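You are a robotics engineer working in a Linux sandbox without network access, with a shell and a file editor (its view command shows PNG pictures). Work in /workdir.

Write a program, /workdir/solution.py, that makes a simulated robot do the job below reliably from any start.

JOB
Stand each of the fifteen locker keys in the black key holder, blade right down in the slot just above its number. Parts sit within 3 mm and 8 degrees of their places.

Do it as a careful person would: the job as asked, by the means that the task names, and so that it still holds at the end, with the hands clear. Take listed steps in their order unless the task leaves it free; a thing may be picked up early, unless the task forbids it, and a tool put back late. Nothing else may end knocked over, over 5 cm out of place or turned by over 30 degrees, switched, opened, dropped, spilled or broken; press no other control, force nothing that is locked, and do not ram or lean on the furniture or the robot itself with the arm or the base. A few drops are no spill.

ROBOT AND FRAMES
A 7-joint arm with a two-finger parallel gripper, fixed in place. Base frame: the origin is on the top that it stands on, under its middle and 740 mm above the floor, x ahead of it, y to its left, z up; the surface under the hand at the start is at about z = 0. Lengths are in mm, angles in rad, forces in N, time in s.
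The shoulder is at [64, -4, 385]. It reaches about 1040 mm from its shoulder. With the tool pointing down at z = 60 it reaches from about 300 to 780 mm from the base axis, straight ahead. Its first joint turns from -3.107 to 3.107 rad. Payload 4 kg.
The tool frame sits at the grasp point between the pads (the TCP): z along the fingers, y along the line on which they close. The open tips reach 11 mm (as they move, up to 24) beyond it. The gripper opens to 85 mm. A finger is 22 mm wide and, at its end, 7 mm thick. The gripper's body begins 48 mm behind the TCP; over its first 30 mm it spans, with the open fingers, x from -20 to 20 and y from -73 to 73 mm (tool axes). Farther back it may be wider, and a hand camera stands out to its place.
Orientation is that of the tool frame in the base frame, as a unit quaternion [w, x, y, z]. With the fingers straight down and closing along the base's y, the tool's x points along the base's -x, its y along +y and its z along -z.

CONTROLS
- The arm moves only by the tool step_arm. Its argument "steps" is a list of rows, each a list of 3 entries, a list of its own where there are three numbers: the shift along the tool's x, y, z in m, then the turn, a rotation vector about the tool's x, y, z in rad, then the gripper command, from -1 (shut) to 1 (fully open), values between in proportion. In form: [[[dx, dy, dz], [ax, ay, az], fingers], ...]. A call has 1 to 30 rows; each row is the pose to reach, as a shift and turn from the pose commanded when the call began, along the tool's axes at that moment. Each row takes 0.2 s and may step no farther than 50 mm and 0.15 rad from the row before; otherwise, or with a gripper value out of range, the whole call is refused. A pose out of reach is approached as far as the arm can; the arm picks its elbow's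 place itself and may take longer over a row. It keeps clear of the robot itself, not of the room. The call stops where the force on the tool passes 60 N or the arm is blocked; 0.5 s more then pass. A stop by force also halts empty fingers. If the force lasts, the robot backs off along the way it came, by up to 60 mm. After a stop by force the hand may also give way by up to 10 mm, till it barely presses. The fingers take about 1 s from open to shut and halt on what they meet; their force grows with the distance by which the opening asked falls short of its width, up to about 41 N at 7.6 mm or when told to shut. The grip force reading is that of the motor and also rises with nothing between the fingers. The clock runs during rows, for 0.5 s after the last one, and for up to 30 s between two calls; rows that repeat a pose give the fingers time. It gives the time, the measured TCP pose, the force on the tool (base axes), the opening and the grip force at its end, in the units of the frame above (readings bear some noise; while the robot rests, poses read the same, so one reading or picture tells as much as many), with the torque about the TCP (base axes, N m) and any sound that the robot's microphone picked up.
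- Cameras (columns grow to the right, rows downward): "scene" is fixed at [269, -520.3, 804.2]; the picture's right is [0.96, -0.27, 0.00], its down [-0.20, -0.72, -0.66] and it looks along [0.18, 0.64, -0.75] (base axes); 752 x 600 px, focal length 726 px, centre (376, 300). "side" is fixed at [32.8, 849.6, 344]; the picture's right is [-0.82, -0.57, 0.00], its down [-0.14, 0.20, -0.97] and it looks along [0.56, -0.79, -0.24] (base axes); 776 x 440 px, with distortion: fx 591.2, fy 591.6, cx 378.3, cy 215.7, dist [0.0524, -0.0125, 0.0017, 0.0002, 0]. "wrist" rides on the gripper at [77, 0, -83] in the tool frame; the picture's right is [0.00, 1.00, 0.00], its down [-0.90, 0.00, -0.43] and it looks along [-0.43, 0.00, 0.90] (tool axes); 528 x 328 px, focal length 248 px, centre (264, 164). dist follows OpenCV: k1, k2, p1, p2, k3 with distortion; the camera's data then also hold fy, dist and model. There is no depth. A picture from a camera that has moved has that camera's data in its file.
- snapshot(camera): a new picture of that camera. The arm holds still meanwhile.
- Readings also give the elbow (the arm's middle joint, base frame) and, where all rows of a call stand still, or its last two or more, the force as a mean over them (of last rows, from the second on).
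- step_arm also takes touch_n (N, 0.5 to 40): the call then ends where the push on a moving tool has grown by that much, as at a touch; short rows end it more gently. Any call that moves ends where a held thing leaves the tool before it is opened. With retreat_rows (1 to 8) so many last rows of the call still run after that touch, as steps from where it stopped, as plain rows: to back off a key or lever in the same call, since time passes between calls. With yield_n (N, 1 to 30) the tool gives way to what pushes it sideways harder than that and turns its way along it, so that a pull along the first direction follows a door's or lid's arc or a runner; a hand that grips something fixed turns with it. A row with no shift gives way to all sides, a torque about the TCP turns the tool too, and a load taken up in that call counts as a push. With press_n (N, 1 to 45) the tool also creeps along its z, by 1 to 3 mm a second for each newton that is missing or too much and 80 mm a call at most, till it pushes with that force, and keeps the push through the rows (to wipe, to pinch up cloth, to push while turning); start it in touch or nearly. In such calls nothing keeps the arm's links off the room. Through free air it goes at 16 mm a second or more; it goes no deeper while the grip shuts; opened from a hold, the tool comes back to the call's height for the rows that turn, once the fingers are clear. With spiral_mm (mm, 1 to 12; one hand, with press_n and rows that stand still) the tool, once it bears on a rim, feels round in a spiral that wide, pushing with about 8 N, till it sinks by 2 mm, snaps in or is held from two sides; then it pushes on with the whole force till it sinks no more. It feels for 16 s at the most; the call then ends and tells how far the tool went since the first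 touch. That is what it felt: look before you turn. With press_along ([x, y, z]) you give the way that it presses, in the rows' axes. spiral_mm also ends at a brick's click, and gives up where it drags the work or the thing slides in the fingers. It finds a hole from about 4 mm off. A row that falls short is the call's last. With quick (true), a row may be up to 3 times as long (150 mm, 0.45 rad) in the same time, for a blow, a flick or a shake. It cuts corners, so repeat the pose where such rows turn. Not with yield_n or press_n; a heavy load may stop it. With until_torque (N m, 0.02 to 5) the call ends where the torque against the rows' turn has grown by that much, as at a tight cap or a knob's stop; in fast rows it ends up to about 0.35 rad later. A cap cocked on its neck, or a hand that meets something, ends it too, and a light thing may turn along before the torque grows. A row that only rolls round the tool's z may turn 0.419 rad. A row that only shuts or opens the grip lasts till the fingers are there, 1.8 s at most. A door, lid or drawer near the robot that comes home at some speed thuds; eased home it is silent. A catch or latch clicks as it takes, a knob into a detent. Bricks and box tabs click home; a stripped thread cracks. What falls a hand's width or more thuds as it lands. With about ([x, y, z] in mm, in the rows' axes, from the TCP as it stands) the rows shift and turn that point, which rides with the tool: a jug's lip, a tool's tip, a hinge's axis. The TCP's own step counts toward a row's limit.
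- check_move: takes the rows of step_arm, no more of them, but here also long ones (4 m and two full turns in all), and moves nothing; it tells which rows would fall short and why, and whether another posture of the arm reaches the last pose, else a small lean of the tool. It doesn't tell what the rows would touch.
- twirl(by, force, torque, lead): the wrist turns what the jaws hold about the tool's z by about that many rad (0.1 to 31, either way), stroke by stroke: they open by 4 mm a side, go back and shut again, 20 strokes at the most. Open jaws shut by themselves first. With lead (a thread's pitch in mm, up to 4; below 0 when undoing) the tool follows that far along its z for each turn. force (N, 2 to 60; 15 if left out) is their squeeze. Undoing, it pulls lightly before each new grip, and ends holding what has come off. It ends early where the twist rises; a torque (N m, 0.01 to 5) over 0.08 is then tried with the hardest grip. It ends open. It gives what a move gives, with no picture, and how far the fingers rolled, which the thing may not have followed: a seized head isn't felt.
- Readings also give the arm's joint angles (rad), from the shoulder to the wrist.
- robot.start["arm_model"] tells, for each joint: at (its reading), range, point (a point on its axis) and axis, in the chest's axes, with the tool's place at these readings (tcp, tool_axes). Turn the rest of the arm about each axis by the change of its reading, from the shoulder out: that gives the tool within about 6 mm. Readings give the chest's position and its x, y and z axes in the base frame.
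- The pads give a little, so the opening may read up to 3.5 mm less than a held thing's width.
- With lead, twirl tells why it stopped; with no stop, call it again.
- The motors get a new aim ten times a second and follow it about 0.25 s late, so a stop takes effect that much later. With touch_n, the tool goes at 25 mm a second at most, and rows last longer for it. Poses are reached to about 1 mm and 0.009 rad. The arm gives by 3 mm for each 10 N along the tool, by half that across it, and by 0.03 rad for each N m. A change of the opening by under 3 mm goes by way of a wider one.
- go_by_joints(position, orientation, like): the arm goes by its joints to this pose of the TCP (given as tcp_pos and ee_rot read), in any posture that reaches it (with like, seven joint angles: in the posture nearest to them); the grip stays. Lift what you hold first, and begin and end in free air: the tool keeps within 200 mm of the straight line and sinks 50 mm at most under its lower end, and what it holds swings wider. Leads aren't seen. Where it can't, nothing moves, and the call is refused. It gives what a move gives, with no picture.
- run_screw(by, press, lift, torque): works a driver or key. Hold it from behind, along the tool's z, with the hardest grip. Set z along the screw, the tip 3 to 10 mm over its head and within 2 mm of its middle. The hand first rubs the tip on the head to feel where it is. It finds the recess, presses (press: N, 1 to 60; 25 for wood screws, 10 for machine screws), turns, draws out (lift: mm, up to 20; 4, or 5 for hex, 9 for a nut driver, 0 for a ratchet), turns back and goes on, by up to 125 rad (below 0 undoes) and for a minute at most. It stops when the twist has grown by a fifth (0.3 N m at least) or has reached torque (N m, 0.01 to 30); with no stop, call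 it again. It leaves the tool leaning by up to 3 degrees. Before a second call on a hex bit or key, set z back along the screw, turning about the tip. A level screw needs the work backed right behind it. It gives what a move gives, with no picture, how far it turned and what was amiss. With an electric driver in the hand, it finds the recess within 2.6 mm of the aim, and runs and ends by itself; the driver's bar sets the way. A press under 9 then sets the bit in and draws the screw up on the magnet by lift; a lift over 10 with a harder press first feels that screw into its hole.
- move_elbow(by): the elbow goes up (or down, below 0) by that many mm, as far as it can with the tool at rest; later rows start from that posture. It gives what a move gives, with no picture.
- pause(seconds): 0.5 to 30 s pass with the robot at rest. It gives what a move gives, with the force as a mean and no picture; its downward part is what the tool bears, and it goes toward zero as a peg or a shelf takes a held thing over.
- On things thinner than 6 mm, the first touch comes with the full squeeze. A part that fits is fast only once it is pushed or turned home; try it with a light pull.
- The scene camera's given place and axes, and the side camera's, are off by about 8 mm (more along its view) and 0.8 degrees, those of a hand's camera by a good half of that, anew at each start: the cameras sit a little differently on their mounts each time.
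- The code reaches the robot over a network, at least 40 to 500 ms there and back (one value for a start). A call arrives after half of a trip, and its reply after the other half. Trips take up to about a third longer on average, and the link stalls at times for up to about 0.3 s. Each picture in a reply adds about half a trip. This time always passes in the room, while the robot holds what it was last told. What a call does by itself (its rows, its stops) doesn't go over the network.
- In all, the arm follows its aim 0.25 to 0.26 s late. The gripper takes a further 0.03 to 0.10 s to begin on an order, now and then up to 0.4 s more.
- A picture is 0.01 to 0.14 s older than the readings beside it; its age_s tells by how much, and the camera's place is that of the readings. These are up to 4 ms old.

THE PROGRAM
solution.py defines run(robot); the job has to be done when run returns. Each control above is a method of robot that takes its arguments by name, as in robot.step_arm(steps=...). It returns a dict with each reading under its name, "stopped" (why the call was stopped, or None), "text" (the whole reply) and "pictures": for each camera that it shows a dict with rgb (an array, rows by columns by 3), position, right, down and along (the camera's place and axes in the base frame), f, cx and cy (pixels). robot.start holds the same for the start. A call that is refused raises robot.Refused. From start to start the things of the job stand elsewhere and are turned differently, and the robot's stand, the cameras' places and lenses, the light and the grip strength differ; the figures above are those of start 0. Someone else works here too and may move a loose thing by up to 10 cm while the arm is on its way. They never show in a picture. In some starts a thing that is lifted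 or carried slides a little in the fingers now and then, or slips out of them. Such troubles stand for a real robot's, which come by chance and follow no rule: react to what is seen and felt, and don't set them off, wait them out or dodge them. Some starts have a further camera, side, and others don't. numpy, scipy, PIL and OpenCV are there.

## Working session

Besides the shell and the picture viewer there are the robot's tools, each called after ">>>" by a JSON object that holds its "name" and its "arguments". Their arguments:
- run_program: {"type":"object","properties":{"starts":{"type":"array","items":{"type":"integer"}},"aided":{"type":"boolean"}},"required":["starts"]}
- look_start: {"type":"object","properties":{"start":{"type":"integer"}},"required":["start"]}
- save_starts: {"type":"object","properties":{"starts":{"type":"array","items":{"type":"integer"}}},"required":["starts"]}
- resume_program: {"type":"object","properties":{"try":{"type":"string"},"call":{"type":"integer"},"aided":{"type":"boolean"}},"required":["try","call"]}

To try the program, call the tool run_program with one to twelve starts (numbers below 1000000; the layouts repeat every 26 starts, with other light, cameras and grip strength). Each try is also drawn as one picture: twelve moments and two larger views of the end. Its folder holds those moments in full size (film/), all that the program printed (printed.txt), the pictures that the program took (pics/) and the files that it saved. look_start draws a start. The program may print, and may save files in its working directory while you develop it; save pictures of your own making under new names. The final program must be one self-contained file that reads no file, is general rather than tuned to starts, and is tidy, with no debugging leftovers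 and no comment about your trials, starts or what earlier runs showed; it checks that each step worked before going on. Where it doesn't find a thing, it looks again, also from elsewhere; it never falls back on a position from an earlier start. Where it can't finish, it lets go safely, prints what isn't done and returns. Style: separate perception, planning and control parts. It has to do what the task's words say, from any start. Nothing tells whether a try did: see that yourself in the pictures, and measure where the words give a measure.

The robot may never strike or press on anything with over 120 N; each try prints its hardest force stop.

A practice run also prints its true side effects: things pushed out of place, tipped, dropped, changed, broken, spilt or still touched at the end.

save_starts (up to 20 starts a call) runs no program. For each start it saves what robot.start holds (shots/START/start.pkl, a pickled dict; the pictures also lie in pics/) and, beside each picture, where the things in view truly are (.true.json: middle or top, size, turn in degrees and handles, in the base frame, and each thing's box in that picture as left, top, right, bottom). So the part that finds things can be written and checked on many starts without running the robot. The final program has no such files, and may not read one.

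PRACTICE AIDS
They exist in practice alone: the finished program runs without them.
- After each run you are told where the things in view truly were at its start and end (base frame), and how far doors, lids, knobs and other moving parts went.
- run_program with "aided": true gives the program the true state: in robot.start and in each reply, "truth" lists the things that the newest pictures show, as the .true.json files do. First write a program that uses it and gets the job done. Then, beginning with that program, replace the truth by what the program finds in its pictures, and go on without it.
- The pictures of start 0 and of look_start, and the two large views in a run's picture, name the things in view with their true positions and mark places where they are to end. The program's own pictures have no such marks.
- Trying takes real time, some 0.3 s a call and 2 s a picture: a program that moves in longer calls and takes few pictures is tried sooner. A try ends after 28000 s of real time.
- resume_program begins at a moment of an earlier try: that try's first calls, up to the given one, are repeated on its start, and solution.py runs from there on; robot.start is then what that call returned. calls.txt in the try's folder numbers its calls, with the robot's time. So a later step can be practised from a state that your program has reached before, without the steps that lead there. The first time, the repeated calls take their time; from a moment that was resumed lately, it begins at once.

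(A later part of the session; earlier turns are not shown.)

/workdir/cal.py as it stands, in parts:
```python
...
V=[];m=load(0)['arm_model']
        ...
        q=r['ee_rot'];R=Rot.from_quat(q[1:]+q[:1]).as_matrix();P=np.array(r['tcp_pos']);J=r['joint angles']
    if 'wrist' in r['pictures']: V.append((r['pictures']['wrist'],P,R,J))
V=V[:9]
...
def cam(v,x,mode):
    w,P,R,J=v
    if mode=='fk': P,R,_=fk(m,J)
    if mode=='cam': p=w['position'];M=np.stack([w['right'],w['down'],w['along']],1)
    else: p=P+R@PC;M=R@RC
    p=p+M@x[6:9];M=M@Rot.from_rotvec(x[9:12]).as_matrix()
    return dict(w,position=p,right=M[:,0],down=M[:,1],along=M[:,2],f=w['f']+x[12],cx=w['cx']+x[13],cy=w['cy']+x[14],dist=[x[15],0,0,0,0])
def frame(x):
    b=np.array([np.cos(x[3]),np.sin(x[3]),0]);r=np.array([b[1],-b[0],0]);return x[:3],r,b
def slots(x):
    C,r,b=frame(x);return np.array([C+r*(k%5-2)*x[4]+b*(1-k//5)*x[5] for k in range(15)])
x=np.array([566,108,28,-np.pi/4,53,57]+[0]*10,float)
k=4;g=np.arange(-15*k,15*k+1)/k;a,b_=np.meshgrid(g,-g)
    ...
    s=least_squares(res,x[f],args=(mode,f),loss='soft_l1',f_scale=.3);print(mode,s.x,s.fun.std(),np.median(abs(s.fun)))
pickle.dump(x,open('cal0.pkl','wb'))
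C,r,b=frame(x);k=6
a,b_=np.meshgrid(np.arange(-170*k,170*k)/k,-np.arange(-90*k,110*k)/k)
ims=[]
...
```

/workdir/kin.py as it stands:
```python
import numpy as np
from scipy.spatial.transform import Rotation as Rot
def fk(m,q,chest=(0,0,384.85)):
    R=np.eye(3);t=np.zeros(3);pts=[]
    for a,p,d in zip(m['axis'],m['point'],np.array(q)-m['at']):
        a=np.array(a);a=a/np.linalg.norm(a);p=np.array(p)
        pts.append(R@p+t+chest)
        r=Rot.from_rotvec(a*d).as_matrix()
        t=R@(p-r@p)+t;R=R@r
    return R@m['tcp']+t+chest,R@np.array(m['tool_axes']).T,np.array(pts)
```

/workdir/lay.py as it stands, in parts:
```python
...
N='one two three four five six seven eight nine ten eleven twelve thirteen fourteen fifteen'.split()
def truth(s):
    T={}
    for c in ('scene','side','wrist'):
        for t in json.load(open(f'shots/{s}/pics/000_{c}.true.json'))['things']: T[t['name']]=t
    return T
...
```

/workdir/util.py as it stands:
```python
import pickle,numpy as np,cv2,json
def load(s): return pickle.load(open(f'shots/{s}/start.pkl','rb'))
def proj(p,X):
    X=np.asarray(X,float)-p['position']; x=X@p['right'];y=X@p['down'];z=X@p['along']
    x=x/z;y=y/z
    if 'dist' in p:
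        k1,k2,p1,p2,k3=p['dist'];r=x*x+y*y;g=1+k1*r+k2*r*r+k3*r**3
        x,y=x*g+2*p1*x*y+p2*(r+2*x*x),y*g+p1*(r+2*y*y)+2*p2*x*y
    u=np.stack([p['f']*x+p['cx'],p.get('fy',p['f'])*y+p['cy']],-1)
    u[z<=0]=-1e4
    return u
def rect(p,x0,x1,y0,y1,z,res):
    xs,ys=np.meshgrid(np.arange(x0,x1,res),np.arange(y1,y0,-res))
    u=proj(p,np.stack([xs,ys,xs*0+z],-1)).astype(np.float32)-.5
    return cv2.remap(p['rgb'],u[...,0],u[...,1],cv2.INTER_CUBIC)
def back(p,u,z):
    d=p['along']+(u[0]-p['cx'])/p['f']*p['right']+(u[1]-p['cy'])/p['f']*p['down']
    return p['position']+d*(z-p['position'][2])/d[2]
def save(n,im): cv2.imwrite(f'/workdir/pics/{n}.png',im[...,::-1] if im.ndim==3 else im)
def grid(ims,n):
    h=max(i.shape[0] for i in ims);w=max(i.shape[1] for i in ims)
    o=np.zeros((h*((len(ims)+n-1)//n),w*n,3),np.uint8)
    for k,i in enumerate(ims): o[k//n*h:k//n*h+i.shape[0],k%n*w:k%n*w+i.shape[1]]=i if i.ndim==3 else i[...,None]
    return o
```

View /workdir/pics/a.png

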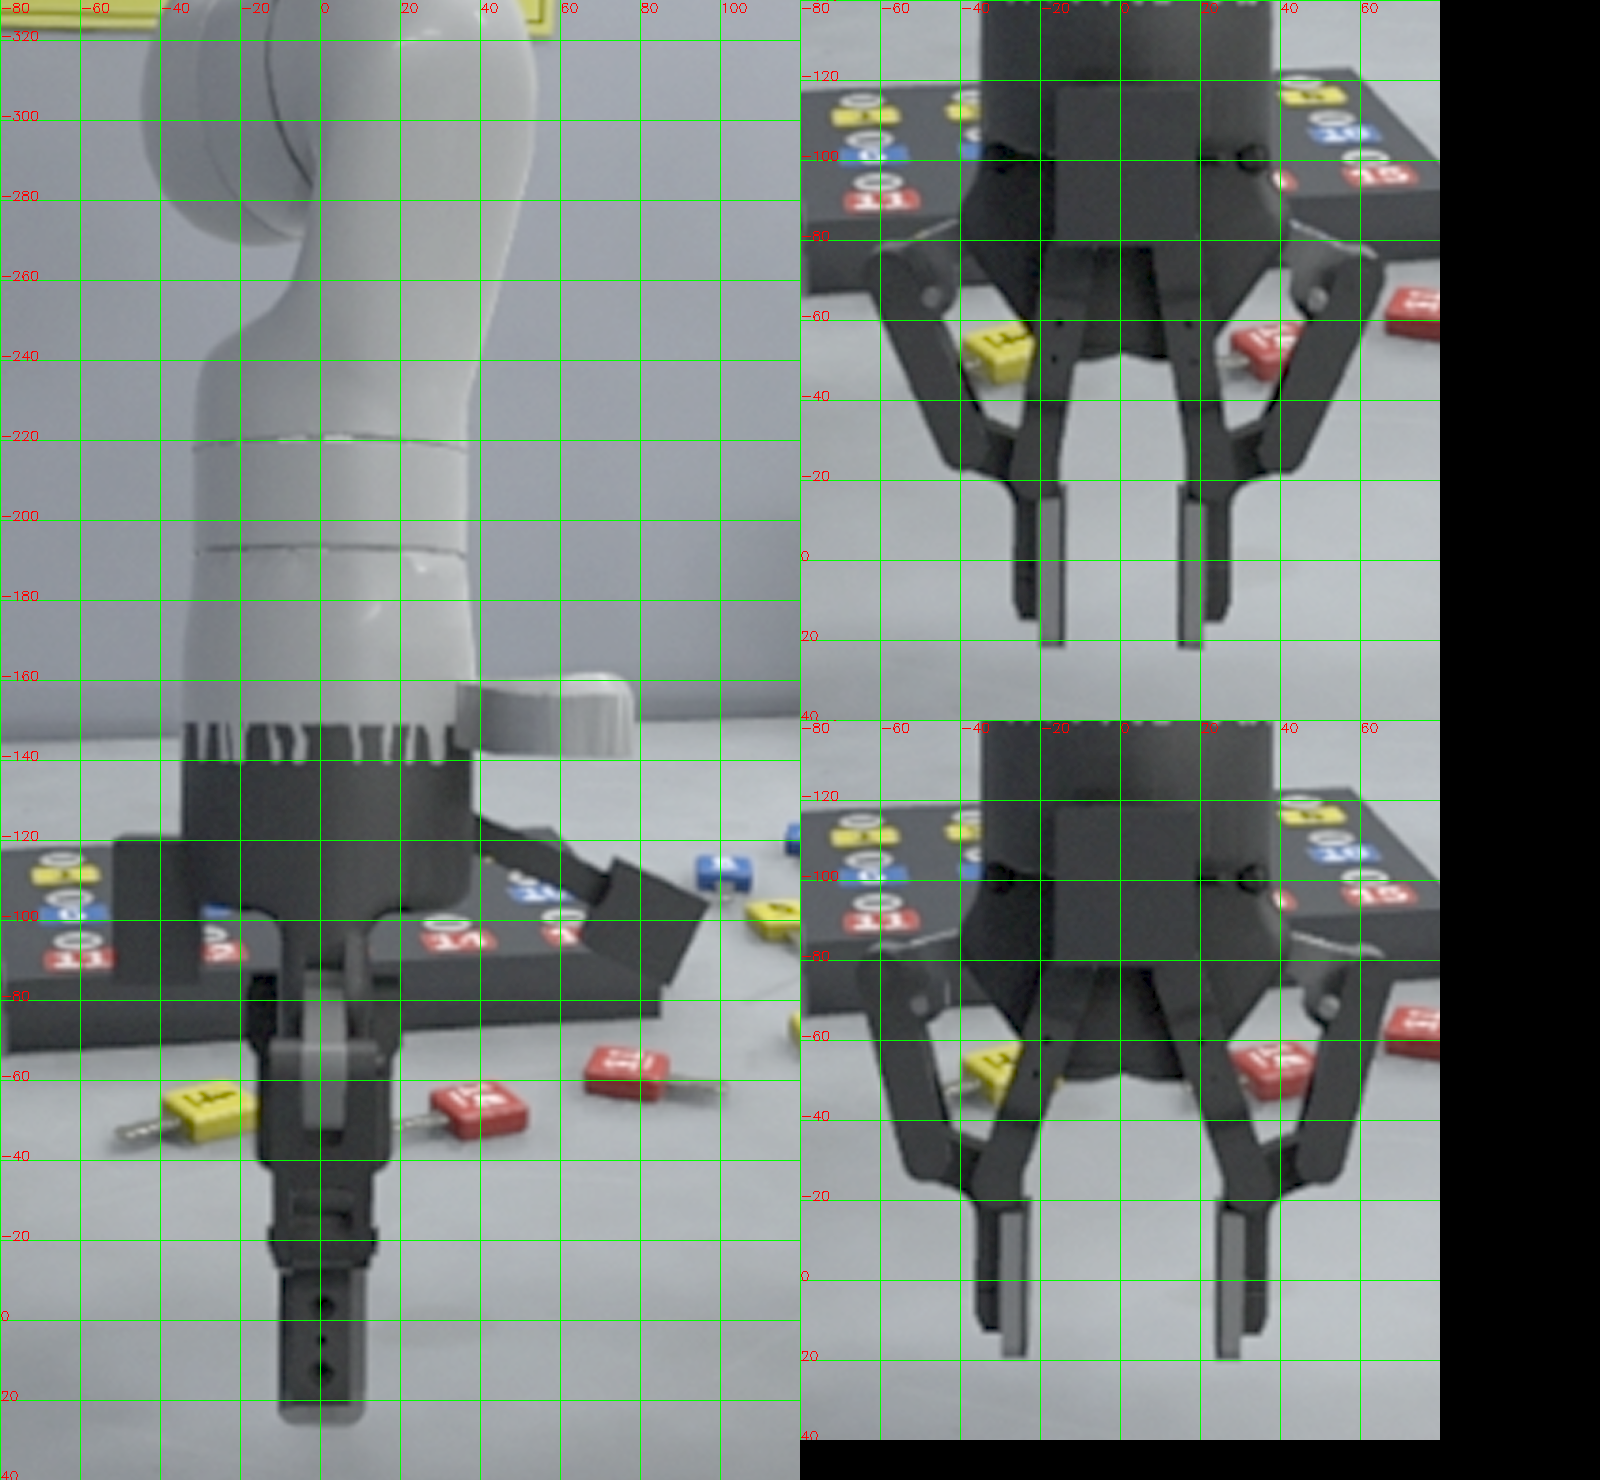

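```bash
cd /workdir; sed '/^for it in range(3)/,$d' cal.py > t.py; cat >> t.py <<'E'
C,r,b=frame(x);ims=[]
for v in V[:4]:
    c=cam(v,x,'cam');gr=c['rgb'].min(2).astype(np.float32)
    g=np.arange(-26*k,26*k+1)/k;a,b_=np.meshgrid(g,-g)
    for S in slots(x)[[0,7,14]]:
        u=proj(c,S+a[...,None]*r+b_[...,None]*b).astype(np.float32)-.5
        im=cv2.remap(gr,u[...,0],u[...,1],cv2.INTER_LINEAR);ims.append(im.astype(np.uint8))
        print(cv2.minMaxLoc(cv2.matchTemplate(im,T,cv2.TM_CCOEFF_NORMED)))
ims.append((T*255).astype(np.uint8))
save('b',grid(ims,5))
E
python3 t.py
```

```text
(-0.29402467608451843, 0.24271447956562042, (26, 42), (108, 21))
(-0.34107398986816406, 0.424072802066803, (16, 35), (72, 26))
(-0.42911845445632935, 0.48240429162979126, (63, 0), (72, 64))
(-0.2928554117679596, 0.24664239585399628, (90, 73), (78, 28))
(-0.3301522433757782, 0.4139445126056671, (18, 33), (74, 24))
(-0.40801385045051575, 0.4400154650211334, (66, 0), (76, 62))
(-0.285082072019577, 0.012375447899103165, (115, 83), (116, 116))
(-0.32826539874076843, 0.4129599630832672, (25, 37), (81, 28))
(-0.4263369143009186, 0.4480697214603424, (75, 3), (84, 67))
(-0.28372591733932495, 0.23687639832496643, (25, 28), (76, 17))
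(-0.33471933007240295, 0.41579678654670715, (17, 23), (73, 14))
(-0.3223506808280945, 0.445673406124115, (31, 30), (73, 52))
```

View /workdir/pics/b.png

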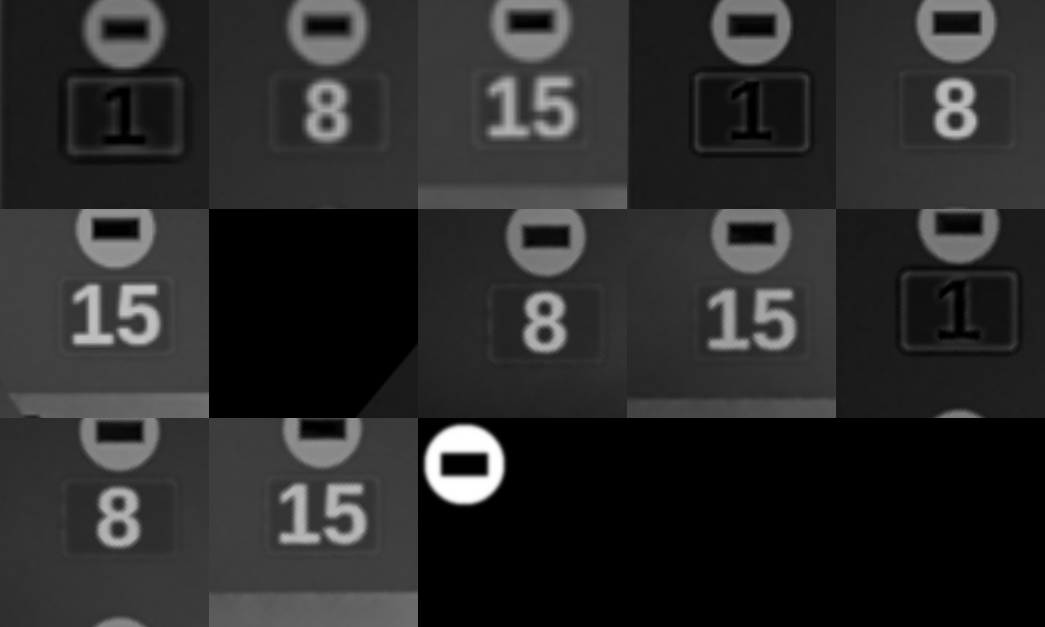

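```bash
cd /workdir; sed -i 's/\[566,108,28,-np.pi\/4,53,57\]/[578,91,28,-np.pi\/4,53,57]/; s/mx>.75/mx>.9/' cal.py; python3 cal.py
```

```text
115 [576.972  88.273  32.022  -0.78   52.041  56.042   1.529  -0.318  -2.281   0.007   0.004  -0.003   0.      0.      0.      0.   ] 0.13109320258506557
115 [576.971  88.271  32.022  -0.78   52.041  56.042   1.524  -0.316  -2.281   0.007   0.004  -0.003   0.      0.      0.      0.   ] 0.13025630201948907
0.98 0.98 0.98 0.98 0.98 0.99 0.98 0.98 0.97 0.97 0.98 0.98 0.97 0.96 0.95 0.99 0.99 0.99 0.99 0.99 0.99 0.98 0.98 0.97 0.98 0.98 0.98 0.97 0.94 0.94 115 [576.971  88.271  32.022  -0.78   52.041  56.042   1.523  -0.316  -2.281   0.007   0.004  -0.003   0.      0.      0.      0.   ] 0.13022288157233414
cam [576.971  88.271  32.022  -0.78   52.041  56.042   1.523  -0.316  -2.281   0.007   0.004  -0.003] 0.13022288679049362 0.07440828976693581
cam [576.997  88.223  32.065  -0.78   52.156  56.164   1.532  -0.326  -2.3     0.006   0.004  -0.003  -0.61 ] 0.12917294996700537 0.07478625857697807
cam [577.005  88.232  32.063  -0.78   52.149  56.156   1.506  -0.323  -2.288   0.006   0.004  -0.004  -0.589  -0.135   0.054  -0.   ] 0.1288287663279125 0.07446627292476649
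tcp [576.475  88.167  32.001  -0.784  52.053  56.077   1.415  -0.584  -2.392   0.006   0.004  -0.002] 0.16286059735263209 0.09486577776157645
tcp [576.495  88.126  32.038  -0.784  52.15   56.179   1.422  -0.592  -2.413   0.006   0.004  -0.002  -0.511] 0.1626566503111569 0.09316666173856447
tcp [576.494  88.13   32.033  -0.784  52.143  56.173   1.421  -0.577  -2.492   0.006   0.004  -0.002  -0.43    0.012  -0.051   0.001] 0.16239060895218807 0.08794609190292135
fk [576.025  88.454  32.446  -0.787  52.296  56.345   1.352   0.4    -3.756   0.007   0.004   0.001] 0.4323235694053463 0.23520798160733136
fk [575.981  88.532  32.354  -0.787  52.111  56.148   1.331   0.423  -3.703   0.008   0.004   0.001   0.992] 0.429167617051123 0.24134607094924831
fk [575.964  88.537  32.334  -0.788  52.072  56.093   1.343   0.439  -3.595   0.006   0.004   0.001   1.062   0.08    0.381  -0.001] 0.4282790943262344 0.24233395353098786
```

View /workdir/pics/a.png

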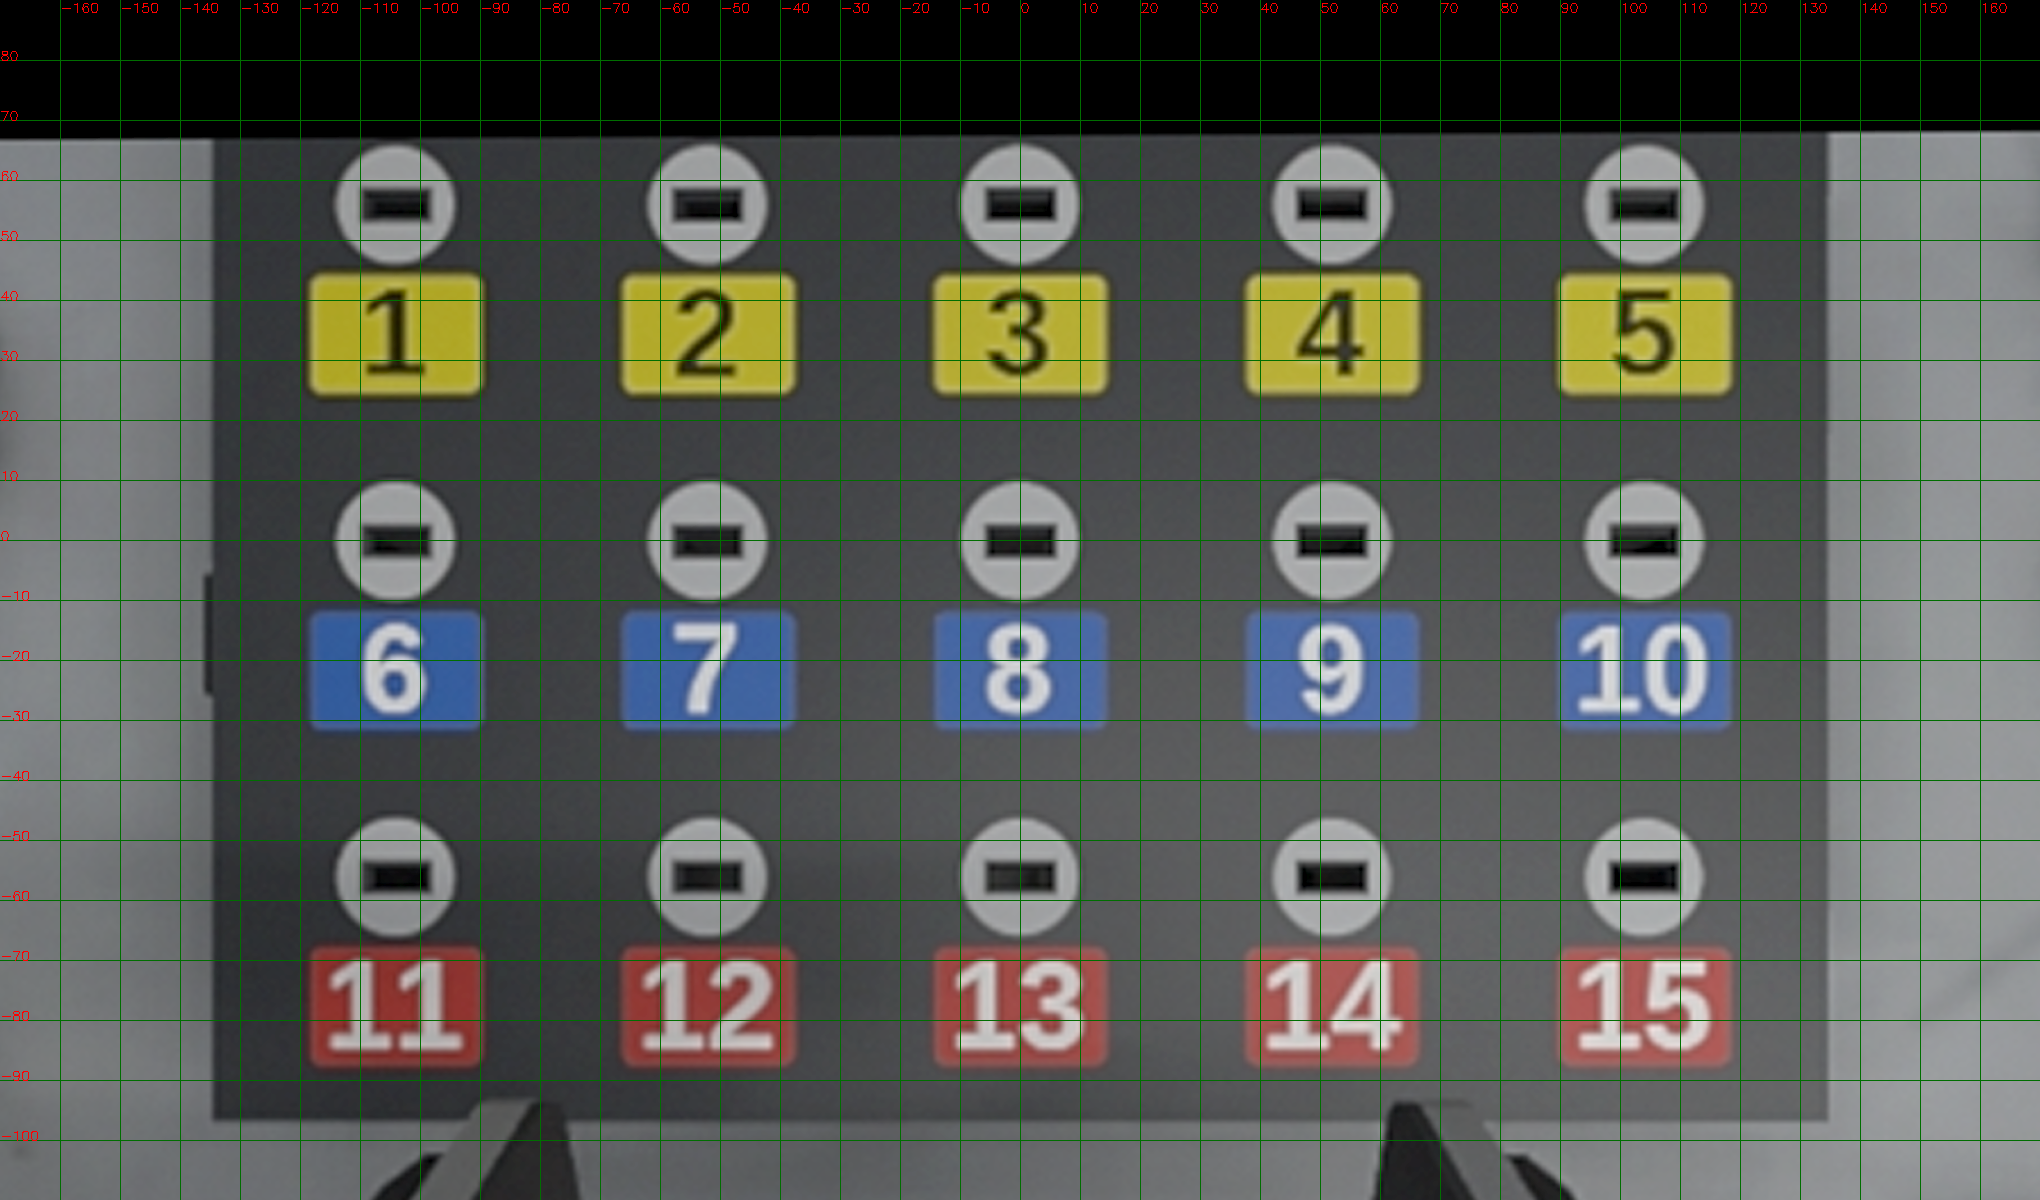

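```bash
cd /workdir; cat > t.py <<'E'
from util import *
from kin import *
from lay import *
x=pickle.load(open('cal0.pkl','rb'))
def cam(w):
    p=w['position'];M=np.stack([w['right'],w['down'],w['along']],1)
    p=p+M@x[6:9];M=M@Rot.from_rotvec(x[9:12]).as_matrix()
    return dict(w,position=p,right=M[:,0],down=M[:,1],along=M[:,2])
L={n:cam(r['pictures']['wrist']) for f in ('004','005') for n,r in pickle.load(open(f'runs/{f}_start0/log.pkl','rb')) if 'wrist' in r['pictures']}
T=truth(0);ims=[];k=12
for v,n in (('key6',8),('key6',6),('key6',5),('key6 tilt',8),('mid',1),('high',10),('high',13),('high',15)):
    t=T[f'locker {N[n-1]} key'];a=np.radians(t['yaw']-90);b=np.array([np.cos(a),np.sin(a),0]);r=np.array([-b[1],b[0],0])
    A,B=np.meshgrid(np.arange(-20*k,20*k)/k,np.arange(-32*k,32*k)/k)
    u=proj(L[v],np.array(t['centre'])+[0,0,6]+A[...,None]*r+B[...,None]*b).astype(np.float32)-.5
    im=cv2.remap(L[v]['rgb'],u[...,0],u[...,1],cv2.INTER_CUBIC)
    for q in range(-15,20,5): cv2.line(im,((q+20)*k,0),((q+20)*k,3000),(0,110,0),1);cv2.putText(im,str(q),((q+20)*k,12),0,.45,(255,0,0))
    for q in range(-30,35,5): cv2.line(im,(0,(q+32)*k),(3000,(q+32)*k),(0,110,0),1);cv2.putText(im,str(q),(0,(q+32)*k),0,.45,(255,0,0))
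    ims.append(im)
save('a',grid(ims,4))
ims=[]
for s in (1,5,9,10,12,18):
    p=load(s)['pictures']['scene'];im=(255*(p['rgb']/255)**.6).astype(np.uint8).copy()
    def line(a,b,c=(0,255,0)):
        u=proj(p,np.array([a,b],float));cv2.line(im,tuple(u[0].astype(int).tolist()),tuple(u[1].astype(int).tolist()),c,1)
    X=(-120,120);Y=(-120,240);Z=(70,100)
    for a in range(2):
        for b in range(2):
            line((X[0],Y[a],Z[b]),(X[1],Y[a],Z[b]));line((X[a],Y[0],Z[b]),(X[a],Y[1],Z[b]));line((X[a],Y[b],Z[0]),(X[a],Y[b],Z[1]))
    for c,r in (((60,0,100),46),((60,0,256),46),((-60,180,100),30),((-60,180,400),30),((0,0,0),120)):
        for t in np.arange(0,6.3,.3): line(np.array(c)+[r*np.cos(t),r*np.sin(t),0],np.array(c)+[r*np.cos(t+.3),r*np.sin(t+.3),0],(255,0,0))
    ims.append(im)
save('b',grid(ims,3))
E
python3 t.py
```

```text
(no output)
```

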